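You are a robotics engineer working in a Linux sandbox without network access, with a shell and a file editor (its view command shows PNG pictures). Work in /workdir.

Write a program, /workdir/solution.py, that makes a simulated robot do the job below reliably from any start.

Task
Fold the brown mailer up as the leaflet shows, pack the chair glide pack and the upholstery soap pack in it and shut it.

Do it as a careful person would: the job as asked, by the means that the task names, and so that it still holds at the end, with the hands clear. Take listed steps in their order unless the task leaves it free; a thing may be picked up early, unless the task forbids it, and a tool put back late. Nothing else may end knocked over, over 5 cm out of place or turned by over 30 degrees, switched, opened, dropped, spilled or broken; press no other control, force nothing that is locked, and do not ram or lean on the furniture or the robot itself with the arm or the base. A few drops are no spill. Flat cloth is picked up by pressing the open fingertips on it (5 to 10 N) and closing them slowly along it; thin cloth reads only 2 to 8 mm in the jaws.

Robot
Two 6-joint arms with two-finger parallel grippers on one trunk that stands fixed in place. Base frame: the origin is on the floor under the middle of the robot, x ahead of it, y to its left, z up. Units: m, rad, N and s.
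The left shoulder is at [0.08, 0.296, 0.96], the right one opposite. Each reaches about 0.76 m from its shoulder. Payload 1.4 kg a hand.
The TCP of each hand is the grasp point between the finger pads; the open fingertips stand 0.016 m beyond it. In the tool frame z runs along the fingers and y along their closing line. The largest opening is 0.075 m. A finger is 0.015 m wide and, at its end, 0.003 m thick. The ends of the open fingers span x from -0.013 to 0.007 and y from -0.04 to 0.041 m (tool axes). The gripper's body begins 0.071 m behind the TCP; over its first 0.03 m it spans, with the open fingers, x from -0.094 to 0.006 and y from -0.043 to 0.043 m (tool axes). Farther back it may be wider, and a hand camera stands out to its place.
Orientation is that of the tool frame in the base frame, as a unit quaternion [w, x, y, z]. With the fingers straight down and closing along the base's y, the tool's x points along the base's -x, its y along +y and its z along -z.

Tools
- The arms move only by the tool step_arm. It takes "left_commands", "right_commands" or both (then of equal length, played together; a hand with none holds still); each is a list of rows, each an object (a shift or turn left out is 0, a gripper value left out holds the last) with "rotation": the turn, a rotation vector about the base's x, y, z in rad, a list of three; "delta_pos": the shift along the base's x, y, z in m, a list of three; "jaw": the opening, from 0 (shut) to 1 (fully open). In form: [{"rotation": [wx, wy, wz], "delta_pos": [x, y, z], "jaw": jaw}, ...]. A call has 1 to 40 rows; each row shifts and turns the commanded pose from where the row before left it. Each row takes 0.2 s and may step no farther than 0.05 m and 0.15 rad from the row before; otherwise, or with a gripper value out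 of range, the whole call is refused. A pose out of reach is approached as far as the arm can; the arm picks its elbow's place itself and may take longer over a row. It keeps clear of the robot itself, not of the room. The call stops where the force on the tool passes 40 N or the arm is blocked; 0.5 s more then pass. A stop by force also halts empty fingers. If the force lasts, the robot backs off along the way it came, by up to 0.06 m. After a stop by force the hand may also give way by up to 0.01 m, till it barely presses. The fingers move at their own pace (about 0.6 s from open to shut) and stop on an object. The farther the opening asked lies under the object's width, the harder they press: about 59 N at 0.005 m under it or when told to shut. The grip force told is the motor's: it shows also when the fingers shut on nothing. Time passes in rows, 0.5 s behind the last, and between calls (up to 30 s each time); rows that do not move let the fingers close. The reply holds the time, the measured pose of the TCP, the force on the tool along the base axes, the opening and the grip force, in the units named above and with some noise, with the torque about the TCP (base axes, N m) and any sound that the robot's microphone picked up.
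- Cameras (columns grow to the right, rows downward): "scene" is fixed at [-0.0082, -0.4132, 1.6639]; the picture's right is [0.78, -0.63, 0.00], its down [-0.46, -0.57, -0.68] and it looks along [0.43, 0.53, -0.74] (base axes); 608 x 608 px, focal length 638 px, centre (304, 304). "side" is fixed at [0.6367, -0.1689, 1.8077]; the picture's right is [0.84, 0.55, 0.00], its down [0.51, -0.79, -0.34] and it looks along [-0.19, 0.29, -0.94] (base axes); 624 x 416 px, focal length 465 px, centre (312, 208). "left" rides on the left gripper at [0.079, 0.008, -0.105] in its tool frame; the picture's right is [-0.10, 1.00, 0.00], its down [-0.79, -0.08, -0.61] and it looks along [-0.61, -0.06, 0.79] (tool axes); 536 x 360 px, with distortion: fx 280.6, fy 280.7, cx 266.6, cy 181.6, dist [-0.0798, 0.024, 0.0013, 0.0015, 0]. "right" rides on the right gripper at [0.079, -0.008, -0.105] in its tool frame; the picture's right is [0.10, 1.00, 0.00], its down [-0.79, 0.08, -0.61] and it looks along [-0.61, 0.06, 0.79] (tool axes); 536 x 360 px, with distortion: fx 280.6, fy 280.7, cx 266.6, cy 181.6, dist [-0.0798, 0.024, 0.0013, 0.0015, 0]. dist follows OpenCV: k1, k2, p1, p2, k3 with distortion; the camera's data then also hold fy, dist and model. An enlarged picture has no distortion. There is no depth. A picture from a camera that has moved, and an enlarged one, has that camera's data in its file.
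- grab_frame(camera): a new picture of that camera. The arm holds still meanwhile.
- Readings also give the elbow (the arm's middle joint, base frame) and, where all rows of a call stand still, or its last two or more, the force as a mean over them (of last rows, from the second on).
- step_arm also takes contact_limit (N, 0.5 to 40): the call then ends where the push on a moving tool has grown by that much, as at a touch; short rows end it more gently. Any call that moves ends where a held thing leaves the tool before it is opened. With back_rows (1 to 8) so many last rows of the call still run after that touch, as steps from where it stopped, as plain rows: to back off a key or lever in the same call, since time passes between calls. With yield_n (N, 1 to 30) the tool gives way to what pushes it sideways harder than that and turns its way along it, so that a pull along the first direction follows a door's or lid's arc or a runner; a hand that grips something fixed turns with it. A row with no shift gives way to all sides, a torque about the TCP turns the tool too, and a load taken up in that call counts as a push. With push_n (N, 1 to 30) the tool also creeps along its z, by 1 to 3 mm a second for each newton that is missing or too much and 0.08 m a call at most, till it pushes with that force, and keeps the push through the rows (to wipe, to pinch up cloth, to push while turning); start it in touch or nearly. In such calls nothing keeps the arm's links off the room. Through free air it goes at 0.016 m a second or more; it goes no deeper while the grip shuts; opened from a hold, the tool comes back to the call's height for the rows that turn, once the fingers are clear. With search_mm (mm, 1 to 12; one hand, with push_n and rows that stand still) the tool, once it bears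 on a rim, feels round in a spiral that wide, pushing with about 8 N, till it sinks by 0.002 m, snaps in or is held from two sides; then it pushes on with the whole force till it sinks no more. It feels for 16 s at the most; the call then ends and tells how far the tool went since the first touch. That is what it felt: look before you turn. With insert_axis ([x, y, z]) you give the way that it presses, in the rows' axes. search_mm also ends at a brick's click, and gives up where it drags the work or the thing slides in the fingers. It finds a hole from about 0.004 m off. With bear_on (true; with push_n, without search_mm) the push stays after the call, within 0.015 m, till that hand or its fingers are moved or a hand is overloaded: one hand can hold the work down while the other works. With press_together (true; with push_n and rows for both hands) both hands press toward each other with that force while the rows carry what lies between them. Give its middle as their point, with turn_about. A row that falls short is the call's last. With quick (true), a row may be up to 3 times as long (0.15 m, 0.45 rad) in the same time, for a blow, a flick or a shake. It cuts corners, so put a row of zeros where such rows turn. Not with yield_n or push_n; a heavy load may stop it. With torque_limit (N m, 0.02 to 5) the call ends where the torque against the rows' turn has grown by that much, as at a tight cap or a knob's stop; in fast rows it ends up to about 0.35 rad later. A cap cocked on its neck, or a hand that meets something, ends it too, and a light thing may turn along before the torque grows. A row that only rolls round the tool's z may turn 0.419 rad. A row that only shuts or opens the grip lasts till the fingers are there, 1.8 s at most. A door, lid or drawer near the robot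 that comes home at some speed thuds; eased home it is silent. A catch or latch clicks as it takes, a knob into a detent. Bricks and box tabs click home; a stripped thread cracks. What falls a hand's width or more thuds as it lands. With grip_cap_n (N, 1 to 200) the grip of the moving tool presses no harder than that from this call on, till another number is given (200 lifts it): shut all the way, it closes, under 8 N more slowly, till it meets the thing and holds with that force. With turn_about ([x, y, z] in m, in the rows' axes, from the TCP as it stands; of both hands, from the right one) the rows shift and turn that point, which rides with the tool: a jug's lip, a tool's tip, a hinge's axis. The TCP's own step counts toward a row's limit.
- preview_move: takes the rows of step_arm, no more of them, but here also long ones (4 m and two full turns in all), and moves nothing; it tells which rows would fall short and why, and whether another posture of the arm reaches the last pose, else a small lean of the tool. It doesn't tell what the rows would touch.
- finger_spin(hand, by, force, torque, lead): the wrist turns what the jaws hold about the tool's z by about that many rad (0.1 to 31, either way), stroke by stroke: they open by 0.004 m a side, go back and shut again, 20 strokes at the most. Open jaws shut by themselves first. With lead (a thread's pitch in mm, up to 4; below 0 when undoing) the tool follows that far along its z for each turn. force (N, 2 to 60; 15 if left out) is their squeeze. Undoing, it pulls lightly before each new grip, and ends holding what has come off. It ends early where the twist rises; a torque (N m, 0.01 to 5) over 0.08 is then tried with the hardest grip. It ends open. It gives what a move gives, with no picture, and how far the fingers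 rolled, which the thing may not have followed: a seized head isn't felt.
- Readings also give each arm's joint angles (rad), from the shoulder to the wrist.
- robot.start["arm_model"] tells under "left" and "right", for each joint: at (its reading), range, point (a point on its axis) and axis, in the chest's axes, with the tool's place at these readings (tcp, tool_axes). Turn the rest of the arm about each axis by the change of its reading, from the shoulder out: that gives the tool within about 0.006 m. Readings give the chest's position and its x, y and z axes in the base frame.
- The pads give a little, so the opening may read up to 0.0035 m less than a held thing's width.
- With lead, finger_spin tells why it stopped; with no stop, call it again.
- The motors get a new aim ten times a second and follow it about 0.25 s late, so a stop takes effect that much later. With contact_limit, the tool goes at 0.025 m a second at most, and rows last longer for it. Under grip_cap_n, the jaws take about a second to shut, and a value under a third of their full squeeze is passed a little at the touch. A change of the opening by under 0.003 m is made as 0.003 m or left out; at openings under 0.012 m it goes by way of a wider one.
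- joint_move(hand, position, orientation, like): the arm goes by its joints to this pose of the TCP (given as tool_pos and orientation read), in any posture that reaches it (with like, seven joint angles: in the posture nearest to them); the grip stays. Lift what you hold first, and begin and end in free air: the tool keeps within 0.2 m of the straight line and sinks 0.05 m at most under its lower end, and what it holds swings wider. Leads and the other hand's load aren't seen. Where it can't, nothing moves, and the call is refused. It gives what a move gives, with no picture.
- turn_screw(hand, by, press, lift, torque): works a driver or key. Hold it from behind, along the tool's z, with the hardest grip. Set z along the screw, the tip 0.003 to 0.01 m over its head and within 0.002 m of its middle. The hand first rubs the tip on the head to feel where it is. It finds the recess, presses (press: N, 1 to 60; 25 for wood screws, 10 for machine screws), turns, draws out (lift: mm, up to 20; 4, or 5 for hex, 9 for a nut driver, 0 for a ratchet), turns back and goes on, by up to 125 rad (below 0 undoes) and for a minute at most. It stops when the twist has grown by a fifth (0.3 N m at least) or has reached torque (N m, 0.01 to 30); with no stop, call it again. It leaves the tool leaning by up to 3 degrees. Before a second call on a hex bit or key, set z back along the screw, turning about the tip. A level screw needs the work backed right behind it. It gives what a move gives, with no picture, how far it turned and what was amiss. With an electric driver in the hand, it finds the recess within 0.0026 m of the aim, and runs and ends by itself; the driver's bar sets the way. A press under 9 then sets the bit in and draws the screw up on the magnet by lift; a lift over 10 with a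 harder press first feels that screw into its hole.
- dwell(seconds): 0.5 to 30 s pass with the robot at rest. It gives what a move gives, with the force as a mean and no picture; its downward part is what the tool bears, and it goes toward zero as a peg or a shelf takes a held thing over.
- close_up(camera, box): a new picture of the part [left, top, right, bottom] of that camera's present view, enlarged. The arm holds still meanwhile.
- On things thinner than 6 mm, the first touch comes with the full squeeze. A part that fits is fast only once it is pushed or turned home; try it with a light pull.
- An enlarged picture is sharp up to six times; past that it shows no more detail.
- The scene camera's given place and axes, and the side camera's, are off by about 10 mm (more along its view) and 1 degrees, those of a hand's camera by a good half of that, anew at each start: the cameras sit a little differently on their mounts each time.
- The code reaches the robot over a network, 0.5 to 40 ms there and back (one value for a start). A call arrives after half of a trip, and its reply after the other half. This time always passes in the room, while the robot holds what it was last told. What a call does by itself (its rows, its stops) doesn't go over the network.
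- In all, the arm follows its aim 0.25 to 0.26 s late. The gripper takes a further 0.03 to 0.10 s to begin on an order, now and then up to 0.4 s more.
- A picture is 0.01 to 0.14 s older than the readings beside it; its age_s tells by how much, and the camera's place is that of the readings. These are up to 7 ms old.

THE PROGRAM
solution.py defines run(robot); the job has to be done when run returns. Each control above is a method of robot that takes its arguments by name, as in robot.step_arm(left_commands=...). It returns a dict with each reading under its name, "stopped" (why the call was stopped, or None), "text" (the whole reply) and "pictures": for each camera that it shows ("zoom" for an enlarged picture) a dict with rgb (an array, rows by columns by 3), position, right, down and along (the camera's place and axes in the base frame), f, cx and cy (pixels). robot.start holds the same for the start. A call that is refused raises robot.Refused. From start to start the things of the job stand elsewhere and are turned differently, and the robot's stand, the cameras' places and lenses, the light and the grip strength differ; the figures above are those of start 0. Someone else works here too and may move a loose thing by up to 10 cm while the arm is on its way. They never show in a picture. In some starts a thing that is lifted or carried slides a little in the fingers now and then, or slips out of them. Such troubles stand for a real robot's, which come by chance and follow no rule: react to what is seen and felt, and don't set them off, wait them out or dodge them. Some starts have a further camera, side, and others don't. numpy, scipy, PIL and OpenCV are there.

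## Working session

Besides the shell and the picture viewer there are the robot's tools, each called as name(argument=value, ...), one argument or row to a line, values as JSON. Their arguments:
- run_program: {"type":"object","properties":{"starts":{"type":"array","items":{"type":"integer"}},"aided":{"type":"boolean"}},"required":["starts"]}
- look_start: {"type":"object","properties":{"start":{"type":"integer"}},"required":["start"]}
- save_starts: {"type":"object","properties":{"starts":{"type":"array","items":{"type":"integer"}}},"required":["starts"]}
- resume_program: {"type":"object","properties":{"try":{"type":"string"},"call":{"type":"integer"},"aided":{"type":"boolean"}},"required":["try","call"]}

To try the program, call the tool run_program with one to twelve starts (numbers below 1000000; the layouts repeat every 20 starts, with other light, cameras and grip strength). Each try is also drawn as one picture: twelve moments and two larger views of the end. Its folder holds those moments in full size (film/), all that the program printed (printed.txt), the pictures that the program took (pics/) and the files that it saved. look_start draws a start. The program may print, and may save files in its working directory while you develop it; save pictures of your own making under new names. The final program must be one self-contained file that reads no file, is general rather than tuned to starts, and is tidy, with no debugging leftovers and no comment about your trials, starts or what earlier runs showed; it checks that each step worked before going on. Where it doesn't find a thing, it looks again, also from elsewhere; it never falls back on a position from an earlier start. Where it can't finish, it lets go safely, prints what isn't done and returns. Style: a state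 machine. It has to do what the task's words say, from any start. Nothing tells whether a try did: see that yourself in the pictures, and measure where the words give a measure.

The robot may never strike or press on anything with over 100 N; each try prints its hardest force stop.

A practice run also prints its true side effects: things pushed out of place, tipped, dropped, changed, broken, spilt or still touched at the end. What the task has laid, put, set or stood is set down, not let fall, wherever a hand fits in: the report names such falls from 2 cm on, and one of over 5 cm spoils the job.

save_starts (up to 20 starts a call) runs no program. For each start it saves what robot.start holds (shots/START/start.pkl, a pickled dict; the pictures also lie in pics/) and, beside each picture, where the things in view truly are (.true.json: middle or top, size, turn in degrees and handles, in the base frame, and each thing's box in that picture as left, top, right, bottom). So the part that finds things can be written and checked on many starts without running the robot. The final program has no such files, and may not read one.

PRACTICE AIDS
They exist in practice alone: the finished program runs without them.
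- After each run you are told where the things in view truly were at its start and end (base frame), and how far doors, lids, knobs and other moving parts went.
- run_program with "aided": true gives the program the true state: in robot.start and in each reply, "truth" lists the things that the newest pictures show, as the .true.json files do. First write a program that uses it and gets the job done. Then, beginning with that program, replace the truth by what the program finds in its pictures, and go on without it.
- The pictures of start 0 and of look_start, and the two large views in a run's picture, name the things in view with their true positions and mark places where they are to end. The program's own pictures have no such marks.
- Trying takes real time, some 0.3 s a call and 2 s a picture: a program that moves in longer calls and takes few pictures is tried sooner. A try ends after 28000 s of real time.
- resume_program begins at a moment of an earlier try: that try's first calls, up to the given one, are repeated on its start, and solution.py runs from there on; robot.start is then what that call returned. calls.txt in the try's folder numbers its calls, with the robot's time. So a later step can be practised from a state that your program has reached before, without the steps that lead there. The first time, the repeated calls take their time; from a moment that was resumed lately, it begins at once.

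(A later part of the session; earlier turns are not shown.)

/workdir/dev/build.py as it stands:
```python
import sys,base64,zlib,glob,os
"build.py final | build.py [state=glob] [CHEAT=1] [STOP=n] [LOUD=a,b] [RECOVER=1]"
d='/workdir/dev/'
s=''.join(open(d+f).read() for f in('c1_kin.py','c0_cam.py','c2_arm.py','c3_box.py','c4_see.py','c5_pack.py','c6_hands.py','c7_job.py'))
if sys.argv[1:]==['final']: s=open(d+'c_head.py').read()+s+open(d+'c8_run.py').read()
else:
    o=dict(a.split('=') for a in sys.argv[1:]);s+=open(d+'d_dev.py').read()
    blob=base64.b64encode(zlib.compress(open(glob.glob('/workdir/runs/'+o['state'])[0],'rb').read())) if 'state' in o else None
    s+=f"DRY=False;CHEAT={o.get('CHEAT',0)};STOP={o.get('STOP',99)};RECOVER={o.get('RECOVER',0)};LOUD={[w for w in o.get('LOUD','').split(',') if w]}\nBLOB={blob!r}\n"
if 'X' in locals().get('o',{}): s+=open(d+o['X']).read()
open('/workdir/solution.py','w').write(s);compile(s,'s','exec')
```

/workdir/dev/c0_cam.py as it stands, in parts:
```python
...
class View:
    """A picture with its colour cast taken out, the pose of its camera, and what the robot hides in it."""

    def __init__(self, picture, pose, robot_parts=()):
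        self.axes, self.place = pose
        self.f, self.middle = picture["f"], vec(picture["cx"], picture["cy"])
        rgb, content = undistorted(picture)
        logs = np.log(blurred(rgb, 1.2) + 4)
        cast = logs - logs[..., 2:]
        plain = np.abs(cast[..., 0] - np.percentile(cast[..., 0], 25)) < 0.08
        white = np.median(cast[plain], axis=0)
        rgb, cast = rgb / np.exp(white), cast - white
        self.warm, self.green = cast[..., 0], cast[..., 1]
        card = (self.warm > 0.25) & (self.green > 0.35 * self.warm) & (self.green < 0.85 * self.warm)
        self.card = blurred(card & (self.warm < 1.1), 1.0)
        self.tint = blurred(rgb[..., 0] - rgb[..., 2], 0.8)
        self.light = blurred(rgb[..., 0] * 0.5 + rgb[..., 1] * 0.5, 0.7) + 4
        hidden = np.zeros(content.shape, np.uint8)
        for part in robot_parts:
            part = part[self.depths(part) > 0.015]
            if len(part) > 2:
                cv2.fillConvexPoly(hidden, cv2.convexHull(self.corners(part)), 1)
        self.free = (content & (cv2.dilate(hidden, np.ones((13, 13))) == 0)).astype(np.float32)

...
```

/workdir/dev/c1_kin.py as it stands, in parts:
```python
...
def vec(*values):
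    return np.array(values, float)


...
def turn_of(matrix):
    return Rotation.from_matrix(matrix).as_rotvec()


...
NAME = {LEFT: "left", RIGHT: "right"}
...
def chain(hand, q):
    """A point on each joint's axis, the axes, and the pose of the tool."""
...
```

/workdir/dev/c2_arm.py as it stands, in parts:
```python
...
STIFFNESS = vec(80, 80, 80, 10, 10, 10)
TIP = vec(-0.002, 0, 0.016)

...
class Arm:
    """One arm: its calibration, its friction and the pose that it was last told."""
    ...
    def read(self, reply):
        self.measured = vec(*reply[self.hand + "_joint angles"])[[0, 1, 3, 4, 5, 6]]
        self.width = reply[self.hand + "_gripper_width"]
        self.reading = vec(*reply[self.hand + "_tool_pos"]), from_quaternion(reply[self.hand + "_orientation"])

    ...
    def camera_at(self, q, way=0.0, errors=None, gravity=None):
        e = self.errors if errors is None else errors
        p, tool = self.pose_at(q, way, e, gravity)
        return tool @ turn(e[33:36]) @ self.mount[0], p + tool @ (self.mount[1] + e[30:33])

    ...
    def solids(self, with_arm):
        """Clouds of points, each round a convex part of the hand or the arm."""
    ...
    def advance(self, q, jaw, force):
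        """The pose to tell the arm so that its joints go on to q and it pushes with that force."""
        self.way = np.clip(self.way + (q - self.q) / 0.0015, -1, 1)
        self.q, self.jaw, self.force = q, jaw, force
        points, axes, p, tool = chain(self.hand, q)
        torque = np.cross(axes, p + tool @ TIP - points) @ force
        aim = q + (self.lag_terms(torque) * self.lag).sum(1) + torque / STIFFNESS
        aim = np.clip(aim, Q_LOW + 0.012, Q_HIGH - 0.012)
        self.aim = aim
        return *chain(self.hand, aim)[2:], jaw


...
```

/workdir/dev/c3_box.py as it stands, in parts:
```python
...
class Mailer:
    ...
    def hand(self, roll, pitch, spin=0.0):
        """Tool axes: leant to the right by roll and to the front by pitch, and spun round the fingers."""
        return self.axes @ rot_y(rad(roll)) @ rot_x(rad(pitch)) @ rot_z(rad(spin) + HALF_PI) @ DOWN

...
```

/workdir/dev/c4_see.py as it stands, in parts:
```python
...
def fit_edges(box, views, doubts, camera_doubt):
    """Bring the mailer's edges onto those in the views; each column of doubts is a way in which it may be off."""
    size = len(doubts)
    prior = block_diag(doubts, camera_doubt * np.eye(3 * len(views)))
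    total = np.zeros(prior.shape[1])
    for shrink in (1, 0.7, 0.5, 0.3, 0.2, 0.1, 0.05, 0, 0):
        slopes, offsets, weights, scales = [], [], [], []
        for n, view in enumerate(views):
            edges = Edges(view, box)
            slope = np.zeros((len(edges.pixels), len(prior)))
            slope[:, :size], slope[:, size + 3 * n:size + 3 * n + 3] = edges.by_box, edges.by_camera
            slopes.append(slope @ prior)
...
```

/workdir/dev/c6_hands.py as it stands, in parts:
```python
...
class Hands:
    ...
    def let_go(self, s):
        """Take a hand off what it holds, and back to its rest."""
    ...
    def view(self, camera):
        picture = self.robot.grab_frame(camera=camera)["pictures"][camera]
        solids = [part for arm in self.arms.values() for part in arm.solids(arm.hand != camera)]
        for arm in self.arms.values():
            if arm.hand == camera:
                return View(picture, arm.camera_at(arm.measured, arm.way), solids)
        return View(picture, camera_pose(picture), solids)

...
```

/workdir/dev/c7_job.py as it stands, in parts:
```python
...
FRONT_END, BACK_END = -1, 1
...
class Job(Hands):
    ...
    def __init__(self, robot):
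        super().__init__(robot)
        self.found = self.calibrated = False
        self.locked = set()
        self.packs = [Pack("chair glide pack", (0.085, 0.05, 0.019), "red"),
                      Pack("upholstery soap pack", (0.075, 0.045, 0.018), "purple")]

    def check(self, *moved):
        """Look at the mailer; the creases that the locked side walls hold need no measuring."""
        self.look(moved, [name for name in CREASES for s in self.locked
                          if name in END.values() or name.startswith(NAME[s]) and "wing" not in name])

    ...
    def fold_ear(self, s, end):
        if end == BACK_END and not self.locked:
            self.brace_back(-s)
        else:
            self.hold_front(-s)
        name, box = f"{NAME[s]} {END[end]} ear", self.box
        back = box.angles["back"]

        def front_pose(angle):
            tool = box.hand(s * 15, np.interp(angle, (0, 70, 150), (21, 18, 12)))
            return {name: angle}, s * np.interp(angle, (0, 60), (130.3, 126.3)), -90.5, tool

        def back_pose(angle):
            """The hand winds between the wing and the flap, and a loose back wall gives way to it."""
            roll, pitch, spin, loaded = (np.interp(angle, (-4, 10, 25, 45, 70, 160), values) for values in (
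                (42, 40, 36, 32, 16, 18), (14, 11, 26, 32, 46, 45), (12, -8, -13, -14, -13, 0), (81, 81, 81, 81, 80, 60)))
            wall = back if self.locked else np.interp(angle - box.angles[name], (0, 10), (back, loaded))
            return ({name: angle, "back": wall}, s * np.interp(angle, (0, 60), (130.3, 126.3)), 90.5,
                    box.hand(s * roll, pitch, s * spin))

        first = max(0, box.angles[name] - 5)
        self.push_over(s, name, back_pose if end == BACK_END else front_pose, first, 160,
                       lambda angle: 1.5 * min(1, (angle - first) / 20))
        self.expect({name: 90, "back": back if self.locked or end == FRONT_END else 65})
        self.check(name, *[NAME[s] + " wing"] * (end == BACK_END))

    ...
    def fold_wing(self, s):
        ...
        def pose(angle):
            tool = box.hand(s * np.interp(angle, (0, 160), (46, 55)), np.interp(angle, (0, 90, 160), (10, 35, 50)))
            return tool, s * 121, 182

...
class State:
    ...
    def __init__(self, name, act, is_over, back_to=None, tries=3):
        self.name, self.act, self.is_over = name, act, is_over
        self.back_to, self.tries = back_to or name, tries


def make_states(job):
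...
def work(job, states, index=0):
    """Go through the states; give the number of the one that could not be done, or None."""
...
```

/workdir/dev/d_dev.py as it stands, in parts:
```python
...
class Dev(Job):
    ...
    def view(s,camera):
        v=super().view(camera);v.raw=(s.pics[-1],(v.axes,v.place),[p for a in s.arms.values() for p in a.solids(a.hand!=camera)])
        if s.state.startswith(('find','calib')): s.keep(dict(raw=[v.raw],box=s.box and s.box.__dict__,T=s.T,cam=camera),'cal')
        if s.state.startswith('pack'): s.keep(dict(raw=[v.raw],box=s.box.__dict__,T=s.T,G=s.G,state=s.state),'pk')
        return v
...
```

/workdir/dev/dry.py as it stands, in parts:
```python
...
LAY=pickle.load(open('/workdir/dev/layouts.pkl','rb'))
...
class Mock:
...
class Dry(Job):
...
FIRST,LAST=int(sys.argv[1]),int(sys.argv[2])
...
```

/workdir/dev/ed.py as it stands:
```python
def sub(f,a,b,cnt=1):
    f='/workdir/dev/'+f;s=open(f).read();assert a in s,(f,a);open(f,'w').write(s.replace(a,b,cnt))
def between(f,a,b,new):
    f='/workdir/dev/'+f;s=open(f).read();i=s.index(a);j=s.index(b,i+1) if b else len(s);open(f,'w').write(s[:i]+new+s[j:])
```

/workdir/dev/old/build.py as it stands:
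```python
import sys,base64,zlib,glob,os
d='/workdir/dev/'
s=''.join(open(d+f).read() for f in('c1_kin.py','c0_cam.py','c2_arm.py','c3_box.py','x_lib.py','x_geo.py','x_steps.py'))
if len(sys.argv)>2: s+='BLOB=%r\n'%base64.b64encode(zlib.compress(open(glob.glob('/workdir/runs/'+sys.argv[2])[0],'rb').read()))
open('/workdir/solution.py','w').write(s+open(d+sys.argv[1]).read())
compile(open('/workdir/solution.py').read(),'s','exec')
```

resume_program(
  try="066_start10",
  call=123,
  aided=true,
)

```text
start 10: the program ran to its end; ended at 433 s after 10 calls; force stops 0; side effects: mailer is still touched; picture: runs/077_start10/film.png
truly, at the start (base frame, m): brown mailer middle [0.357, 0.26, 0.741], turned -91.0 degrees; chair glide pack middle [0.608, -0.143, 0.749], turned 125.0 degrees; brown mailer inside top [0.361, 0.26, 0.743], turned -91.0 degrees; upholstery soap pack middle [0.599, -0.032, 0.749], turned 128.0 degrees; brown mailer left outer wall middle [0.358, 0.385, 0.741], turned to -0.0 degrees (shut 90.0, open 0.0); brown mailer left front ear middle [0.271, 0.376, 0.741], turned to -0.0 degrees (shut 90.0, open 0.0); brown mailer left wall top middle [0.358, 0.42, 0.741], turned to 0.0 degrees (shut 90.0, open 0.0); brown mailer front wall middle [0.269, 0.261, 0.741], turned to 0.0 degrees (shut 90.0, open 0.0); brown mailer left back ear middle [0.444, 0.374, 0.741], turned to 0.0 degrees (shut 90.0, open 0.0); brown mailer back wall middle [0.445, 0.259, 0.741], turned to -0.0 degrees (shut 90.0, open 0.0); brown mailer left inner wall middle [0.359, 0.454, 0.741], turned to 0.0 degrees (shut 90.0, open 0.0); brown mailer left lid wing middle [0.532, 0.363, 0.741], turned to 0.0 degrees (shut 90.0, open 0.0); brown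 mailer right outer wall middle [0.355, 0.135, 0.741], turned to -0.0 degrees (shut 90.0, open 0.0); brown mailer lid middle [0.531, 0.258, 0.741], turned to -0.0 degrees (shut 90.0, open 0.0); brown mailer right front ear middle [0.269, 0.146, 0.741], turned to -0.0 degrees (shut 90.0, open 0.0); brown mailer right back ear middle [0.442, 0.144, 0.741], turned to 0.0 degrees (shut 90.0, open 0.0)
truly, at the end (base frame, m): brown mailer middle [0.429, 0.228, 0.741], turned -98.0 degrees; chair glide pack middle [0.608, -0.143, 0.749], turned 125.0 degrees; brown mailer inside top [0.433, 0.227, 0.743], turned -98.0 degrees; upholstery soap pack middle [0.599, -0.032, 0.749], turned 128.0 degrees; brown mailer back wall middle [0.5, 0.218, 0.769], turned to 61.3 degrees (shut 90.0, open 0.0); brown mailer right outer wall middle [0.412, 0.104, 0.741], turned to 0.0 degrees (shut 90.0, open 0.0); brown mailer front wall middle [0.346, 0.239, 0.756], turned to 28.5 degrees (shut 90.0, open 0.0); brown mailer right back ear middle [0.484, 0.104, 0.768], turned to -1.2 degrees (shut 90.0, open 0.0); brown mailer right front ear middle [0.332, 0.125, 0.756], turned to 1.2 degrees (shut 90.0, open 0.0); brown mailer left inner wall middle [0.452, 0.401, 0.774], turned to 9.6 degrees (shut 90.0, open 0.0); brown mailer right wall top middle [0.408, 0.069, 0.742], turned to 6.4 degrees (shut 90.0, open 0.0); brown mailer left back ear middle [0.489, 0.308, 0.78], turned to 94.5 degrees (shut 90.0, open 0.0); brown mailer right inner wall middle [0.405, 0.049, 0.768], turned to 50.8 degrees (shut 90.0, open 0.0); brown mailer lid middle [0.541, 0.212, 0.845], turned to -0.1 degrees (shut 90.0, open 0.0); brown mailer left wall top middle [0.45, 0.385, 0.744], turned to 52.3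 degrees (shut 90.0, open 0.0); brown mailer right lid wing middle [0.527, 0.108, 0.845], turned to -0.1 degrees (shut 90.0, open 0.0)
truly, parts that move: brown mailer left outer wall turns from 90 (shut) to 0 (open) degrees: -0 at the start, -0 to -0 on the way, 0 at the end; brown mailer left front ear turns from 90 (shut) to 0 (open) degrees: -0 at the start, -0 to 1.3 on the way, 1.2 at the end; brown mailer left wall top turns from 90 (shut) to 0 (open) degrees: 0 at the start, 0 to 52.5 on the way, 52.3 at the end; brown mailer front wall turns from 90 (shut) to 0 (open) degrees: 0 at the start, 0 to 28.6 on the way, 28.5 at the end; brown mailer left back ear turns from 90 (shut) to 0 (open) degrees: 0 at the start, -1.3 to 157.9 on the way, 94.5 at the end; brown mailer back wall turns from 90 (shut) to 0 (open) degrees: -0 at the start, -0 to 81.5 on the way, 61.3 at the end; brown mailer left inner wall turns from 90 (shut) to 0 (open) degrees: 0 at the start, 0 to 9.6 on the way, 9.6 at the end; brown mailer left lid wing turns from 90 (shut) to 0 (open) degrees: 0 at the start, 0 to 0.2 on the way, 0.2 at the end
[7] fold the left back ear call 123 t0
  look30 LOST  | err(2,-0)y0.2 rt:6 ri:51 lbe:94 lt:52 li:10
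fold the left back ear: the mailer was not seen where it should be
HALT
calls 133 t424 real 44
```

```bash
cd /workdir/dev; cat lk.py ta.py; python3 lk.py 077 30
```

```text
from lib import *
"lk.py run n.. : draw looks: expected red, fitted green"
ims=[]
for a in sys.argv[2:]:
    d=load(glob.glob(f'/workdir/runs/{sys.argv[1]}*/{int(a):03d}.look')[0]);V=[View(*r) for r in d['raw']];exp=mk(Mailer,d['box'])
    t0=time.time();got=fit_mailer(exp,V,d['moved'],d['fixed']);t=time.time()-t0
    true=d['true'] and mk(Mailer,d['true']).bent({**(got or exp).angles,**d['A']})
    print(a,d['state'],d['moved'],'%.1fs'%t,got and (edge_support(got,V),true and true.local(got.centre)[:2]),'true supp',true and edge_support(true,V))
    print('   ',*[f'{n}:{exp.angles[n]:.0f}>{got.angles[n] if got else 0:.0f}'+(f"({d['A'][n]:.0f})" if n in d['A'] else '') for n in CREASES])
    ims+=[draw(v,r[0],[exp,got or true]) for v,r in zip(V,d['raw'])]
sheet(ims,2)
from lib import *
"ta.py glob... : test the estimator on saved looks; prints only what is off unless -v"
SH={n:''.join(w[0] for w in n.split()) if ' ' in n else n[0].upper() for n in CREASES}
verbose='-v' in sys.argv
def one(f):
    d=load(f);V=[View(*r) for r in d['raw']];exp=mk(Mailer,d['box']);t0=time.time();got=fit_mailer(exp,V,d['moved'],d['fixed']);t=time.time()-t0
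    o=f"{f.split('/')[-2][:3]}/{f[-8:-5]} {d['state'][-18:]} {t:.1f}s "
    if got is None: return o+'LOST',True
    m,c=edge_support(got,V);o+=f'{m}/{c} ';bad=m<.7*c
    if d['true']:
        T=mk(Mailer,d['true']);e=T.local(got.centre)[:2];y=np.degrees(wrap(got.yaw-T.yaw));o+=f'e({e[0]:.0f},{e[1]:.0f}) y{y:.1f} ';bad|=np.abs(e).max()>4 or abs(y)>1.5
    A=dict(d['A']);G=dict(got.angles)
    for s in('left','right'):
        if s+' top' in A and s+' inner' in A: A[s+' top']+=A.pop(s+' inner');G[s+' top']+=G[s+' inner']
        else: A.pop(s+' top',0);A.pop(s+' inner',0)
    for n in CREASES:
        off=n in A and abs(A[n]-G[n])>6;bad|=off
        if off or n in d['moved']: o+=f"{SH[n]}={G[n]:.0f}"+(f'({A[n]:.0f}) ' if n in A else ' ')
    return o,bad
if __name__=='__main__':
    from multiprocessing import Pool
    F=sorted(f for a in sys.argv[1:] if a!='-v' for f in glob.glob(f'/workdir/runs/{a}.look'))
    R=Pool(2).map(one,F,1)
    for o,bad in R:
        if bad or verbose: print('*' if bad else ' ',o)
    print(sum(b for _,b in R),'bad of',len(R))
30 fold the left back ear ('left back ear', 'left wing') 9.8s None true supp (np.int64(130), np.int64(359))
    front:29>0(28) back:65>0(61) lid:2>0(-0) tuck:-1>0 right front ear:-0>0(1) right back ear:-1>0(-1) right wing:1>0(-0) right outer:-2>0(0) right top:53>0(6) right inner:1>0(51) left front ear:1>0 left back ear:90>0(94) left wing:1>0 left outer:0>0 left top:62>0(52) left inner:-2>0(10)
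```

View /workdir/v/a.png

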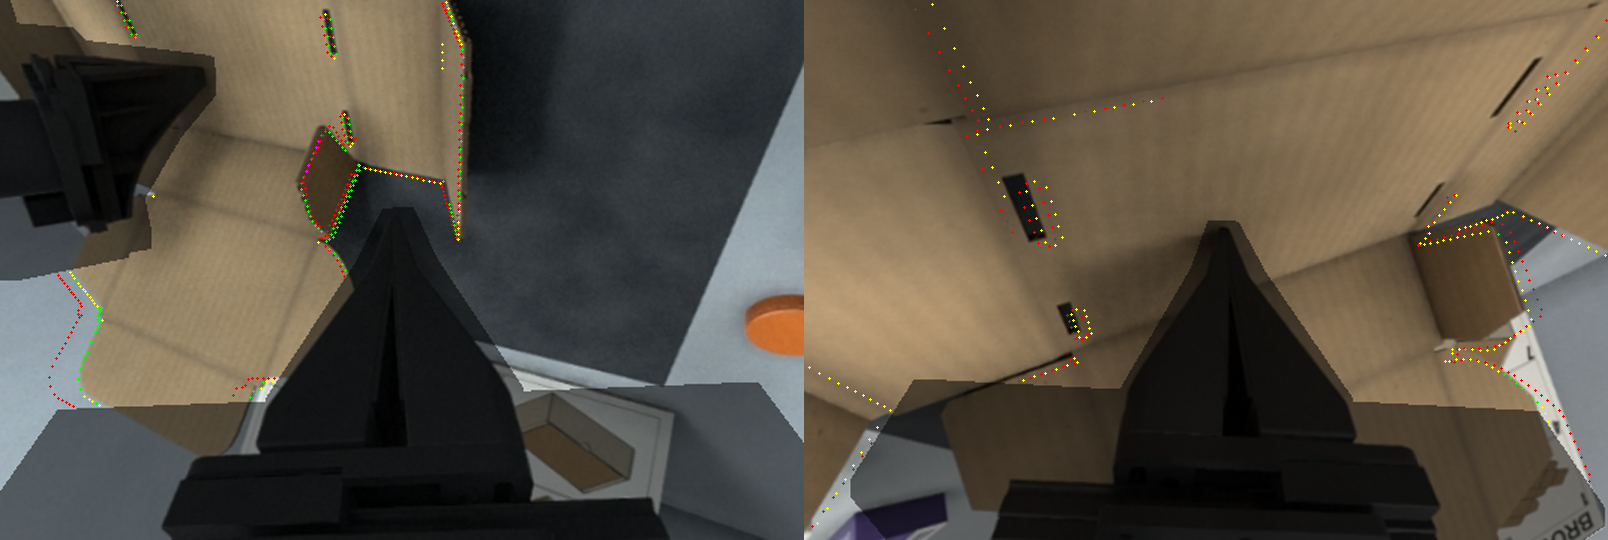

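```bash
cd /workdir/dev; cat > e.py <<'E'
from ed import *
sub('c0_cam.py','''    def __init__(self, picture, pose, robot_parts=()):
        self.axes, self.place = pose
''','''    def __init__(self, picture, pose, robot_parts=(), unsteady=1.0):
        self.axes, self.place = pose
        self.unsteady = unsteady
''')
sub('c4_see.py','camera_doubt * np.eye(3 * len(views)))','camera_doubt * np.diag(np.repeat([view.unsteady for view in views], 3)))')
sub('c6_hands.py','return View(picture, arm.camera_at(arm.measured, arm.way), solids)','return View(picture, arm.camera_at(arm.measured, arm.way), solids, 1 + np.linalg.norm(arm.force) / 4)')
sub('d_dev.py',"for p in a.solids(a.hand!=camera)])","for p in a.solids(a.hand!=camera)],v.unsteady)")
sub('c7_job.py','''        self.check(name, *[NAME[s] + " wing"] * (end == BACK_END))''','''        if self.holding[-s] == "floor":
            self.let_go(-s)
        self.check(name, *[NAME[s] + " wing"] * (end == BACK_END))''')
sub('ta.py',"V=[View(*r) for r in d['raw']];exp","V=[View(*r[:3],r[3] if len(r)>3 else 1+float(os.environ.get('U',2.5))*(s in d['holding'])) for r,s in zip(d['raw'],(-1,1))];exp")
E
python3 e.py; export OMP_NUM_THREADS=1; U=0 python3 ta.py -v '067*/*' '077*/*' '071*/*'; U=2.5 python3 ta.py -v '067*/*' '077*/*' '071*/*'
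```

```text
  067/030  the left back ear 1.4s 372/418 e(2,-3) y0.2 
* 067/031  the left back ear 2.5s 308/362 e(0,-0) y0.2 rfe=-6(1) lbe=17 
* 067/032  the left back ear 2.6s 310/357 e(-1,-1) y-0.2 rfe=-8(1) lbe=87(82) 
* 067/033 the left front ear 2.8s 282/340 e(1,0) y-0.1 rfe=-8(1) lfe=99(94) 
* 067/034 fold the left flap 2.1s 276/335 e(-0,1) y-0.0 rfe=-9(1) lt=109(102) 
* 067/035  for the left wall 2.7s 253/301 e(1,1) y-0.1 B=83(83) rfe=-9(1) lt=111(102) 
* 067/036 lock the left wall 3.2s 245/314 e(0,0) y-0.1 rt=52(58) 
  071/030 x 1.4s 351/407 e(1,-3) y-0.1 
* 077/030  the left back ear 14.8s LOST
7 bad of 9
  067/030  the left back ear 1.6s 372/416 e(1,-2) y0.2 
  067/031  the left back ear 2.9s 325/360 e(0,-1) y0.1 lbe=16 
* 067/032  the left back ear 4.2s 332/362 e(-0,-1) y-0.3 rfe=-5(1) lbe=86(82) 
* 067/033 the left front ear 3.8s 304/342 e(0,-0) y-0.3 rfe=-7(1) lfe=98(94) 
* 067/034 fold the left flap 4.4s 293/334 e(-0,-0) y-0.1 rfe=-8(1) lt=109(102) 
* 067/035  for the left wall 6.4s 255/299 e(1,-0) y-0.2 B=83(83) rfe=-7(1) lt=109(102) 
* 067/036 lock the left wall 5.6s 209/313 e(0,1) y0.5 rfe=-7(1) 
  071/030 x 2.3s 369/409 e(1,-2) y-0.2 
* 077/030  the left back ear 13.7s 208/356 e(0,-3) y-0.4 lbe=99(94) lw=-3 
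6 bad of 9
```

```bash
cd /workdir/dev; python3 build.py state='066*/123.state' LOUD=lock,pack,wing,tuck,shut
```

```text
(no output)
```

resume_program(
  try="066_start10",
  call=123,
  aided=true,
)

```text
start 10: the program ran to its end; ended at 391 s after 3 calls; force stops 0; side effects: mailer is still touched; picture: runs/078_start10/film.png
truly, at the start (base frame, m): brown mailer middle [0.357, 0.26, 0.741], turned -91.0 degrees; chair glide pack middle [0.608, -0.143, 0.749], turned 125.0 degrees; brown mailer inside top [0.361, 0.26, 0.743], turned -91.0 degrees; upholstery soap pack middle [0.599, -0.032, 0.749], turned 128.0 degrees; brown mailer left outer wall middle [0.358, 0.385, 0.741], turned to -0.0 degrees (shut 90.0, open 0.0); brown mailer left front ear middle [0.271, 0.376, 0.741], turned to -0.0 degrees (shut 90.0, open 0.0); brown mailer left wall top middle [0.358, 0.42, 0.741], turned to 0.0 degrees (shut 90.0, open 0.0); brown mailer front wall middle [0.269, 0.261, 0.741], turned to 0.0 degrees (shut 90.0, open 0.0); brown mailer left back ear middle [0.444, 0.374, 0.741], turned to 0.0 degrees (shut 90.0, open 0.0); brown mailer back wall middle [0.445, 0.259, 0.741], turned to -0.0 degrees (shut 90.0, open 0.0); brown mailer left inner wall middle [0.359, 0.454, 0.741], turned to 0.0 degrees (shut 90.0, open 0.0); brown mailer left lid wing middle [0.532, 0.363, 0.741], turned to 0.0 degrees (shut 90.0, open 0.0); brown mailer right outer wall middle [0.355, 0.135, 0.741], turned to -0.0 degrees (shut 90.0, open 0.0); brown mailer lid middle [0.531, 0.258, 0.741], turned to -0.0 degrees (shut 90.0, open 0.0); brown mailer right front ear middle [0.269, 0.146, 0.741], turned to -0.0 degrees (shut 90.0, open 0.0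); brown mailer right back ear middle [0.442, 0.144, 0.741], turned to 0.0 degrees (shut 90.0, open 0.0)
truly, at the end (base frame, m): brown mailer middle [0.429, 0.227, 0.741], turned -98.0 degrees; chair glide pack middle [0.608, -0.143, 0.749], turned 125.0 degrees; brown mailer inside top [0.433, 0.227, 0.743], turned -98.0 degrees; upholstery soap pack middle [0.599, -0.032, 0.749], turned 128.0 degrees; brown mailer back wall middle [0.491, 0.219, 0.773], turned to 79.1 degrees (shut 90.0, open 0.0); brown mailer right outer wall middle [0.412, 0.103, 0.742], turned to 0.0 degrees (shut 90.0, open 0.0); brown mailer front wall middle [0.346, 0.239, 0.756], turned to 28.6 degrees (shut 90.0, open 0.0); brown mailer right back ear middle [0.476, 0.105, 0.771], turned to -1.3 degrees (shut 90.0, open 0.0); brown mailer right front ear middle [0.331, 0.124, 0.756], turned to 1.3 degrees (shut 90.0, open 0.0); brown mailer left inner wall middle [0.452, 0.401, 0.774], turned to 9.6 degrees (shut 90.0, open 0.0); brown mailer right wall top middle [0.407, 0.069, 0.742], turned to 6.5 degrees (shut 90.0, open 0.0); brown mailer lid middle [0.506, 0.217, 0.858], turned to 1.1 degrees (shut 90.0, open 0.0); brown mailer left lid wing middle [0.52, 0.321, 0.858], turned to 0.2 degrees (shut 90.0, open 0.0); brown mailer right lid wing middle [0.492, 0.113, 0.858], turned to 0.0 degrees (shut 90.0, open 0.0); brown mailer right inner wall middle [0.405, 0.049, 0.768], turned to 50.8 degrees (shut 90.0, open 0.0); brown mailer left wall top middle [0.45, 0.384, 0.744], turned to 52.4 degrees (shut 90.0, open 0.0)
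truly, parts that move: brown mailer left outer wall turns from 90 (shut) to 0 (open) degrees: -0 at the start, -0 to -0 on the way, -0 at the end; brown mailer left front ear turns from 90 (shut) to 0 (open) degrees: -0 at the start, -0 to 1.3 on the way, 1.3 at the end; brown mailer left wall top turns from 90 (shut) to 0 (open) degrees: 0 at the start, 0 to 52.5 on the way, 52.4 at the end; brown mailer front wall turns from 90 (shut) to 0 (open) degrees: 0 at the start, 0 to 28.6 on the way, 28.6 at the end; brown mailer left back ear turns from 90 (shut) to 0 (open) degrees: 0 at the start, -1.3 to 0 on the way, -1.3 at the end; brown mailer back wall turns from 90 (shut) to 0 (open) degrees: -0 at the start, -0 to 81.5 on the way, 79.1 at the end; brown mailer left inner wall turns from 90 (shut) to 0 (open) degrees: 0 at the start, 0 to 9.6 on the way, 9.6 at the end; brown mailer left lid wing turns from 90 (shut) to 0 (open) degrees: 0 at the start, 0 to 0.2 on the way, 0.2 at the end
[7] fold the left back ear call 123 t0
  stop stopped in row 14 (right hand): the arm was blocked (hand on something outside); the comma
fold the left back ear: a motion was stopped: stopped in row 14 (right hand): the arm was blocked (hand on something outside); the commanded pose is now the measured one
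HALT
calls 126 t391 real 4
```

```bash
cd /workdir/dev; tail -n 4 ../runs/078*/calls.txt | cut -c1-600; grep -l "blocked" ../runs/*/printed.txt; cat > t4.py <<'E'
import sys;_a=sys.argv;sys.argv=['x','0','0']
exec(open('dry.py').read());sys.argv=_a
OFF={}
adv=Arm.advance
def advance(a,q,jaw,force):
    o=adv(a,q,jaw,force);p,T=chain(a.hand,q)[2:];k=(job.i,a.hand[0]);d=(1e3*np.linalg.norm(o[0]-p),np.degrees(np.linalg.norm(turn_of(o[1]@T.T))),np.linalg.norm(force))
    OFF[k]=max(OFF.get(k,(0,)),d);return o
Arm.advance=advance;FIRST,LAST=99,99
for n in(10,3):
    m=Mock(n);job=Dry(m);m.job=job;job.lay=LAY[n];job.W={};job.true_mat=job.lay['mat'];OFF.clear()
    try: work(job,make_states(job))
    except Halt: pass
    print(n,*[f'{k[0]}{k[1]}:{d[0]:.0f}mm/{d[1]:.0f}d/{d[2]:.0f}N' for k,d in OFF.items() if d[0]>35])
E
python3 build.py; python3 t4.py
```

```text
123 385.6 s dwell
124 387.5 s step_arm
125 391.4 s step_arm
126 391.4 s grab_frame
../runs/041_start9/printed.txt
../runs/078_start10/printed.txtTraceback (most recent call last):
  File "/workdir/dev/t4.py", line 11, in <module>
    try: work(job,make_states(job))
         ~~~~^^^^^^^^^^^^^^^^^^^^^^
  File "solution.py", line 1827, in work
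  File "solution.py", line 1708, in fold_wing
  File "solution.py", line 1450, in push_over
  File "solution.py", line 1446, in at
ValueError: not enough values to unpack (expected 4, got 3)
```

```bash
cd /workdir/dev; sed -i 's/            return tool, s \* 121, 182/            return {name: angle}, s * 121, 182, tool/' c7_job.py; python3 build.py; python3 t4.py; grep -B3 -A2 blocked ../runs/041*/printed.txt | cut -c1-250
```

```text
10 1r:49mm/7d/6N 3r:53mm/9d/4N 5r:102mm/16d/12N 6r:54mm/7d/8N 7r:111mm/17d/12N 8r:67mm/10d/10N 11l:43mm/8d/8N 11r:68mm/11d/10N 12r:38mm/6d/5N 16r:53mm/7d/8N 19r:73mm/12d/10N 20r:40mm/6d/5N 20l:60mm/12d/10N 22l:37mm/8d/4N 22r:122mm/21d/14N
3 1r:74mm/12d/7N 3l:36mm/7d/12N 3r:35mm/7d/4N 5r:44mm/9d/12N 7r:73mm/13d/12N 8r:41mm/7d/10N 11r:44mm/9d/10N 16r:37mm/5d/8N 17l:36mm/7d/10N 19r:55mm/11d/10N 20l:55mm/11d/10N 22l:39mm/8d/4N 22r:80mm/16d/14N
UNFINISHED a motion was stopped: stopped in row 13 (right hand): the arm was blocked (hand on something outside); the commanded pose is now the measured one 
```

```bash
cd /workdir/dev; cat > e.py <<'E'
from ed import *
sub('c2_arm.py','''        torque = np.cross(axes, p + tool @ TIP - points) @ force
''','''        levers = np.cross(axes, p + tool @ TIP - points)
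        torque = levers @ force
        torque *= FARTHEST_AIM / max(np.linalg.norm(torque / STIFFNESS @ levers), FARTHEST_AIM)
''')
sub('c2_arm.py','''TIP = vec(''','''FARTHEST_AIM = 0.08    # with its aim farther beyond the hand, the robot takes the arm for blocked
TIP = vec(''')
E
python3 e.py; python3 build.py; python3 t4.py;  python3 build.py state='066*/123.state' LOUD=lock,pack,wing,tuck,shut
```

```text
10 1r:49mm/7d/6N 3r:53mm/9d/4N 5r:82mm/12d/12N 6r:54mm/7d/8N 7r:82mm/13d/12N 8r:67mm/10d/10N 11l:43mm/8d/8N 11r:68mm/11d/10N 12r:38mm/6d/5N 16r:53mm/7d/8N 19r:73mm/12d/10N 20r:40mm/6d/5N 20l:60mm/12d/10N 22l:37mm/8d/4N 22r:85mm/14d/14N
3 1r:74mm/12d/7N 3l:36mm/7d/12N 3r:35mm/7d/4N 5r:44mm/9d/12N 7r:72mm/13d/12N 8r:41mm/7d/10N 11r:44mm/9d/10N 16r:37mm/5d/8N 17l:36mm/7d/10N 19r:55mm/11d/10N 20l:55mm/11d/10N 22l:39mm/8d/4N 22r:80mm/16d/14N
```

resume_program(
  try="066_start10",
  call=123,
  aided=true,
)

```text
start 10: the program ran to its end; ended at 836 s after 131 calls; force stops 0; side effects: mailer front is still touched; mailer right side is still touched; picture: runs/079_start10/film.png
truly, at the start (base frame, m): brown mailer middle [0.357, 0.26, 0.741], turned -91.0 degrees; chair glide pack middle [0.608, -0.143, 0.749], turned 125.0 degrees; brown mailer inside top [0.361, 0.26, 0.743], turned -91.0 degrees; upholstery soap pack middle [0.599, -0.032, 0.749], turned 128.0 degrees; brown mailer left outer wall middle [0.358, 0.385, 0.741], turned to -0.0 degrees (shut 90.0, open 0.0); brown mailer left front ear middle [0.271, 0.376, 0.741], turned to -0.0 degrees (shut 90.0, open 0.0); brown mailer left wall top middle [0.358, 0.42, 0.741], turned to 0.0 degrees (shut 90.0, open 0.0); brown mailer front wall middle [0.269, 0.261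, 0.741], turned to 0.0 degrees (shut 90.0, open 0.0); brown mailer left back ear middle [0.444, 0.374, 0.741], turned to 0.0 degrees (shut 90.0, open 0.0); brown mailer back wall middle [0.445, 0.259, 0.741], turned to -0.0 degrees (shut 90.0, open 0.0); brown mailer left inner wall middle [0.359, 0.454, 0.741], turned to 0.0 degrees (shut 90.0, open 0.0); brown mailer left lid wing middle [0.532, 0.363, 0.741], turned to 0.0 degrees (shut 90.0, open 0.0); brown mailer right outer wall middle [0.355, 0.135, 0.741], turned to -0.0 degrees (shut 90.0, open 0.0); brown mailer lid middle [0.531, 0.258, 0.741], turned to -0.0 degrees (shut 90.0, open 0.0); brown mailer right front ear middle [0.269, 0.146, 0.741], turned to -0.0 degrees (shut 90.0, open 0.0); brown mailer right back ear middle [0.442, 0.144, 0.741], turned to 0.0 degrees (shut 90.0, open 0.0)
truly, at the end (base frame, m): brown mailer middle [0.44, 0.235, 0.741], turned -88.0 degrees; chair glide pack middle [0.608, -0.143, 0.749], turned 125.0 degrees; brown mailer inside top [0.444, 0.235, 0.743], turned -88.0 degrees; upholstery soap pack middle [0.599, -0.032, 0.749], turned 128.0 degrees; brown mailer right wall top middle [0.443, 0.144, 0.808], turned to 32.0 degrees (shut 90.0, open 0.0); brown mailer right inner wall middle [0.442, 0.173, 0.796], turned to 85.9 degrees (shut 90.0, open 0.0); brown mailer right outer wall middle [0.443, 0.142, 0.773], turned to 90.4 degrees (shut 90.0, open 0.0); brown mailer front wall middle [0.383, 0.233, 0.773], turned to 89.1 degrees (shut 90.0, open 0.0); brown mailer left inner wall middle [0.438, 0.321, 0.774], turned to 95.4 degrees (shut 90.0, open 0.0); brown mailer right front ear middle [0.41, 0.148, 0.772], turned to 99.2 degrees (shut 90.0, open 0.0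); brown mailer left outer wall middle [0.438, 0.328, 0.773], turned to 89.6 degrees (shut 90.0, open 0.0); brown mailer left wall top middle [0.438, 0.325, 0.805], turned to 83.9 degrees (shut 90.0, open 0.0); brown mailer right back ear middle [0.474, 0.146, 0.772], turned to 90.2 degrees (shut 90.0, open 0.0); brown mailer right lid wing middle [0.501, 0.131, 0.86], turned to -0.3 degrees (shut 90.0, open 0.0); brown mailer lid middle [0.498, 0.237, 0.859], turned to -0.2 degrees (shut 90.0, open 0.0); brown mailer back wall middle [0.497, 0.237, 0.773], turned to 89.6 degrees (shut 90.0, open 0.0)
truly, parts that move: brown mailer left outer wall turns from 90 (shut) to 0 (open) degrees: -0 at the start, -1.5 to 89.7 on the way, 89.6 at the end; brown mailer left front ear turns from 90 (shut) to 0 (open) degrees: -0 at the start, -0 to 166.6 on the way, 89.5 at the end; brown mailer left wall top turns from 90 (shut) to 0 (open) degrees: 0 at the start, 0 to 151.7 on the way, 83.9 at the end; brown mailer front wall turns from 90 (shut) to 0 (open) degrees: 0 at the start, 0 to 90.4 on the way, 89.1 at the end; brown mailer left back ear turns from 90 (shut) to 0 (open) degrees: 0 at the start, -1.3 to 155.2 on the way, 89.5 at the end; brown mailer back wall turns from 90 (shut) to 0 (open) degrees: -0 at the start, -0 to 89.6 on the way, 89.6 at the end; brown mailer left inner wall turns from 90 (shut) to 0 (open) degrees: 0 at the start, 0 to 103.6 on the way, 95.4 at the end; brown mailer left lid wing turns from 90 (shut) to 0 (open) degrees: 0 at the start, 0 to 0.2 on the way, 0.2 at the end
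rw=1 | err(-1,-1)y0.8 rw:-0 ri:50
[13] fold the right front ear call 201 t651
  look39 316/359 moved(-1,-1)y-0.2 rfe=105 | err(-2,-1)y0.6 rfe:102 ri:50
[14] fold the right flap call 209 t684
  look40 283/336 moved(1,1)y-0.2 rt=45 ri=60 | err(-0,0)y0.3 ri:93
[16] lock the right wall call 217 t718
    r(179,-44,87) d(-3,-2,0) f(1,0,-0) w74 L=-1 rfe=102 rbe=100 ro=0 ri=93
    l(-52,-58,31) d(-1,3,-1) f(0,-0,-1) w2 F=90
    r(123,2,36) d(-2,2,5) f(-1,1,-2) w74
    r(66,1,80) d(-3,1,4) f(-2,1,-1) w74 l(-54,-57,28) d(-5,4,-1) f(1,-1,-10) w2 ro=91
  stop stopped in row 28 (right hand): the held thing left the tool; the commanded pose is now th
    r(73,-7,5) d(-2,-7,-2) f(-1,1,-8) w42 rfe=90 rbe=90 ri=141
  stop stopped in row 6 (right hand): the held thing left the tool; the commanded pose is now the
    r(76,-2,8) d(-6,-2,-0) f(0,0,-1) w27 rt=26 ri=134
    r(85,-3,9) d(-6,-3,1) f(0,1,-0) w9 rt=57 ri=123
    r(85,-3,9) d(-6,-3,1) f(0,1,-0) w9
    r(85,-3,9) d(-6,-3,1) f(0,1,-0) w10 rt=59 ri=120
    r(86,-3,10) d(-5,-3,2) f(0,1,-1) w26 rt=48 ri=123
    r(89,-57,120) d(-4,2,0) f(0,-0,0) w26 ro=52 rt=30 ri=88
    r(195,-19,134) d(0,1,-1) f(-0,-0,-0) w0
  look41 135/222 moved(-5,1)y1.3 B=90 ro=51 rt=92 ri=26 | err(-2,-0)y0.7 tilt1 B:90 rt:30 ri:88
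[16] lock the right wall call 234 t772
    r(182,-40,87) d(0,2,0) f(-0,0,0) w75
    l(-46,-49,40) d(1,13,8) f(0,-0,-7) w2
    r(114,4,51) d(-11,4,20) f(-0,1,-3) w75 F=85 rfe=102 ro=68 rt=34 ri=83
    r(67,4,82) d(-2,4,6) f(-1,-1,0) w75 l(-52,-48,29) d(-7,14,-1) f(0,-1,-10) w2 F=89 ro=90 ri=86
    r(72,-9,5) d(-2,-9,-3) f(-0,1,-9) w41 rfe=90 ro=88 rt=36 ri=113
    r(78,-5,8) d(-4,-5,-1) f(0,1,-2) w27 ri=124
    r(88,-6,9) d(-3,-6,1) f(-0,1,-1) w8 B=90 ro=90 rt=57
    r(88,-5,9) d(-2,-5,1) f(-0,1,-1) w9 rt=59 ri=120
    r(88,-5,9) d(-2,-5,1) f(-0,1,-1) w9
    r(89,-7,9) d(-2,-7,1) f(-0,1,-1) w26 rt=49
    r(87,-56,124) d(-5,3,4) f(0,-0,-0) w26 ro=52 rt=31 ri=87
    r(194,-21,135) d(-1,-1,-0) f(0,-0,0) w0
  look42 164/220 moved(-1,6)y0.3 B=90 ro=51 rt=100 ri=17 | err(-2,-0)y0.0 B:90 rt:31 ri:87
[16] lock the right wall call 249 t824
    r(181,-42,87) d(-0,0,-0) f(-0,0,1) w75
    l(-46,-55,41) d(1,13,8) f(0,-0,-8) w2
    r(119,8,51) d(-7,8,21) f(-3,2,-4) w75 F=86 rfe=99 ro=59 rt=34 ri=85
    r(68,6,83) d(-1,6,7) f(-2,-0,-1) w75 l(-52,-55,29) d(-7,13,-0) f(0,-1,-11) w2 F=89 ro=90
lock the right wall: a place is out of the right hand's reach: [0.441 0.157 0.749] [0.928 1.461 0.31  1.029 1.903 0.842]
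HALT
calls 254 t836 real 706
```

```bash
cd /workdir/runs; head -36 079*/printed.txt; ls 079*/*.state
```

```text
[7] fold the left back ear call 123 t0
  look30 468/539 moved(-0,0)y0.2 rt=35 ri=19 lbe=96 lw=1 lt=56 | err(-1,1)y0.3 rt:6 ri:51 lbe:93 lw:0 li:10
[8] fold the left front ear call 135 t435
  pinch 2.3 (-13,9,17)
  look31 327/407 moved(-5,13)y-1.2 B=66 rt=28 ri=25 | err(2,-2)y0.4 rt:6 ri:51 li:10
  look32 350/409 moved(-0,-0)y0.3 lfe=102 | err(0,-2)y-0.3 rt:6 ri:51 lfe:100 li:10
[9] fold the left flap call 150 t490
  look33 333/370 moved(0,-1)y0.4 rt=20 ri=32 lt=70 li=34 | err(1,-1)y0.0 rfe:1 rt:6 ri:51 lt:91 li:10
[10] stand the back wall up for the left wall call 158 t522
  look34 313/368 moved(2,1)y-0.7 B=82 lt=61 li=43 | err(1,-2)y0.3 B:83 rfe:1 rt:6 ri:51 lt:91 li:10
[11] lock the left wall call 165 t542
    l(-181,-44,88) d(1,-2,1) f(1,1,-1) w75 F=88 rbe=-1 lfe=100 lbe=93 lt=91
    r(53,-58,38) d(-4,10,6) f(0,-2,-3) w2 ro=2
    l(-128,-2,33) d(-2,-2,3) f(1,1,-1) w75
    l(-72,1,80) d(-3,1,4) f(4,1,-2) w75 r(55,-58,34) d(0,10,5) f(-0,-1,-11) w2 lbe=96 lo=87 lt=83
    l(-73,-12,6) d(1,-12,-2) f(1,3,-12) w40 lfe=92 lbe=89 li=66
  stop stopped in row 5 (left hand): the held thing left the tool; the commanded pose is now the 
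    l(-82,-11,6) d(-0,-11,-2) f(0,3,-6) w27 lfe=89 lo=89 lt=86 li=79
    l(-89,-9,7) d(1,-9,-1) f(1,3,-4) w8 lt=77 li=104
    l(-90,-9,7) d(1,-9,-1) f(0,3,-4) w9
    l(-90,-9,8) d(1,-9,-1) f(0,3,-4) w10 lt=79 li=101
  heard click, click
    l(-90,-5,9) d(1,-5,1) f(0,2,-4) w26 B=88 lt=82 li=97
    l(-92,-55,122) d(1,5,2) f(-0,-1,-0) w26
    l(-194,-20,134) d(1,0,-1) f(-0,-0,0) w0
  look35 266/334 moved(2,2)y0.6  | err(1,1)y-0.0 rt:6 ri:50
[12] fold the right back ear call 181 t585
  look36 509/542 moved(-25,16)y0.8 rt=20 ri=34 | err(0,2)y-0.2 ri:50
  pinch 2.3 (0,2,0)
  look37 293/351 moved(-3,7)y1.8 rt=24 | err(-1,-1)y0.6 ri:50
  look38 316/364 moved(1,-1)y-0.8 rbe=103 rw=1 | err(-1,-1)y0.8 rw:-0 ri:50
[13] fold the right front ear call 201 t651
  look39 316/359 moved(-1,-1)y-0.2 rfe=105 | err(-2,-1)y0.6 rfe:102 ri:50
[14] fold the right flap call 209 t684
  look40 283/336 moved(1,1)y-0.2 rt=45 ri=60 | err(-0,0)y0.3 ri:93
[16] lock the right wall call 217 t718
079_start10/135.state
079_start10/150.state
079_start10/158.state
079_start10/165.state
079_start10/181.state
079_start10/201.state
079_start10/209.state
079_start10/217.state
079_start10/234.state
079_start10/249.state
```

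```bash
cd /workdir/runs; for f in 0[2-6]*/printed.txt; do o=$(grep -ohE "\b[lr][ti][=:] ?-?[0-9]+" $f | head -14 | tr '\n' ' '); [ -n "$o" ] && echo "${f%/*} $o"; done | cut -c1-150 | tail -32; grep -A12 "raise the right flap" 066_start10/printed.txt 065_start3/printed.txt 065_start10/printed.txt | cut -c1-170 | head -60
```

```text
029_start9 rt=-0 ri=0 rt=16 ri=3 rt=16 rt=16 ri=3 
030_start9 rt=54 ri=9 rt=54 ri=8 rt=53 ri=8 rt=53 ri=8 rt=63 ri=7 rt=59 ri=7 lt=1 rt=84 
031_start9 rt=53 ri=9 rt=54 ri=8 rt=45 ri=6 lt=3 rt=45 li=2 ri=6 lt=10 rt=45 li=63 ri=6 
032_start9 rt=53 ri=10 rt=54 ri=8 rt=45 ri=6 lt=6 rt=45 li=5 ri=6 lt=0 rt=45 li=1 ri=6 
033_start9 rt=53 ri=10 rt=54 ri=8 rt=45 ri=6 lt=6 rt=45 li=6 ri=6 lt=14 rt=45 li=14 ri=6 
034_start9 lt=34 rt=53 li=4 ri=11 rt=45 ri=7 rt=45 li=4 ri=7 
035_start9 rt=45 ri=7 rt=45 li=4 ri=7 
036_start9 rt=53 ri=10 rt=55 ri=9 lt=34 rt=54 li=4 ri=9 lt=33 rt=45 li=3 ri=7 
037_start9 lt=34 rt=45 ri=7 li=4 rt=54 ri=10 rt=56 ri=8 lt=34 rt=57 li=4 ri=8 lt=34 rt=45 
038_start9 rt=53 ri=11 rt=55 ri=9 lt=34 rt=55 li=4 ri=9 lt=34 rt=45 li=4 ri=7 lt=34 rt=44 
039_start9 rt=54 ri=10 rt=56 ri=9 lt=34 rt=56 li=4 ri=8 lt=34 rt=45 li=4 ri=7 lt=34 rt=45 
040_start9 lt=34 rt=45 li=4 ri=7 lt=50 li=12 lt=52 li=10 lt=54 lt=34 rt=44 li=4 ri=6 lt=34 
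044_start9 lt=36 rt=45 li=5 ri=7 lt=46 li=8 lt=61 rt=43 li=12 lt=44 li=8 lt=40 li=5 lt=40 
045_start9 lt=69 rt=45 li=12 ri=7 lt=100 lt=54 li=4 lt=54 rt=45 li=4 ri=7 lt=58 li=6 li=4 
046_start9 lt=54 rt=44 li=4 ri=6 lt=98 li=9 lt=157 li=12 lt=94 li=4 lt=94 rt=44 li=4 ri=6 
047_start9 lt=94 rt=44 li=4 ri=6 
048_start9 lt=82 lt=80 li=18 lt=82 li=58 lt=86 li=80 lt=74 li=99 lt=74 rt=44 li=98 ri=6 
049_start9 li=97 lt=68 li=112 lt=70 li=109 li=110 li=109 lt=70 rt=44 li=109 ri=6 
050_start9 lt=70 rt=44 li=108 ri=6 
051_start9 lt=70 rt=44 li=109 ri=6 
053_start9 lt=70 rt=44 li=108 ri=6 
055_start9 lt=81 li=98 lt=82 rt=44 li=98 ri=6 rt=97 ri=14 rt=155 rt=94 ri=7 lt=82 rt=94 li=97 
056_start9 ri=51 ri=64 ri=110 ri=107 ri=100 ri=96 lt=82 rt=84 li=97 ri=96 
057_start9 lt=82 rt=84 li=97 ri=96 lt=82 rt=84 li=97 ri=96 lt=84 li=96 lt=84 rt=84 li=95 ri=95 
058_start9 lt=84 li=96 lt=85 rt=84 li=96 lt=85 rt=84 li=95 ri=95 rt=87 ri=94 ri=92 lt=85 rt=87 
059_start9 lt=85 rt=87 li=94 ri=92 
060_start9 rt=89 ri=91 rt=90 ri=90 lt=85 rt=91 li=94 ri=89 lt=85 rt=91 li=94 ri=89 
061_start9 rt=88 lt=85 rt=88 li=94 ri=92 lt=85 rt=88 li=94 ri=92 
065_start3 rt=11 ri=10 rt=24 ri=15 rt=97 rt=50 ri=5 rt=51 rt:50 ri:5 lt=14 li=14 lt=29 li=22 
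066_start10 rt=54 rt:7 ri:52 rt=7 ri=52 rt:7 ri:51 rt:7 ri:51 lt=64 rt:7 ri:51 lt:52 li:10 
067_start10 rt=47 ri=7 lt=58 li=3 rt:6 ri:51 lt:52 li:10 li=-1 rt:7 ri:52 lt:52 li:10 lt=49 
068_start10 rt=46 ri=7 rt:6 ri:51 lt:52 li:10 rt=39 ri=14 rt:6 ri:51 li:10 rt=34 ri=18 rt:6 
066_start10/printed.txt:[3] raise the right flap call 61 t178
066_start10/printed.txt-  look25 480/514 moved(0,-1)y0.1 rt=54 | err(0,-1)y0.1 rt:7 ri:52
066_start10/printed.txt-[4] make room on the left call 74 t219
066_start10/printed.txt-    l(-1,50,69) d(-1,-2,-1) f(-0,-0,0) w0 rt=7 ri=52
066_start10/printed.txt-    l(-3,50,5) d(-3,-2,2) f(4,1,-7) w0
066_start10/printed.txt-    l(-0,58,72) d(-0,6,-1) f(0,-1,1) w0
066_start10/printed.txt-    l(-196,-19,136) d(-1,1,1) f(0,-0,-1) w0 r(196,-20,136) d(1,-0,1) f(-0,-0,-0) w0
066_start10/printed.txt-  look26 484/557 moved(-17,2)y-1.4  | err(0,-1)y0.5 rt:7 ri:51
066_start10/printed.txt-[4] make room on the left call 81 t236
066_start10/printed.txt-    l(1,53,71) d(1,1,1) f(-0,-0,0) w0
066_start10/printed.txt-    l(-6,49,5) d(-6,-3,2) f(4,1,-7) w0
066_start10/printed.txt-    l(1,56,72) d(1,4,-1) f(0,-1,1) w0
066_start10/printed.txt-    l(-194,-19,136) d(1,1,1) f(0,-0,-0) w0
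--
065_start3/printed.txt:[3] raise the right flap call 73 t215
065_start3/printed.txt-    l(-64,9,98) d(-0,-1,1) f(0,0,0) w0
065_start3/printed.txt-    l(-35,6,3) d(-5,-4,-0) f(1,1,-12) w0
065_start3/printed.txt-    r(209,0,73) d(2,0,1) f(-0,-0,-0) w44
065_start3/printed.txt-    r(191,-1,41) d(6,-1,-2) f(-5,0,-1) w45 ro=7 rt=11 ri=10
065_start3/printed.txt-    r(182,-1,51) d(8,-1,-3) f(-5,-0,-1) w45 ro=4 rt=24 ri=15
065_start3/printed.txt-    r(121,-1,40) d(8,-1,1) f(-3,-0,-1) w44 ro=1 rt=97
065_start3/printed.txt-    r(191,3,99) d(-2,3,-1) f(0,-1,-0) w44 rt=50 ri=5
065_start3/printed.txt-    l(-66,16,103) d(1,6,-2) f(-1,-1,1) w0
065_start3/printed.txt-    l(-190,28,135) d(2,0,-0) f(-1,0,1) w0
065_start3/printed.txt-    r(197,2,135) d(1,-1,-0) f(-0,-0,-0) w0
065_start3/printed.txt-  look27 442/467 moved(-1,-0)y0.1 rt=51 | err(-1,-0)y0.1 rt:50 ri:5
065_start3/printed.txt-[4] raise the left flap call 86 t254grep: 065_start10/printed.txt: No such file or directory
```

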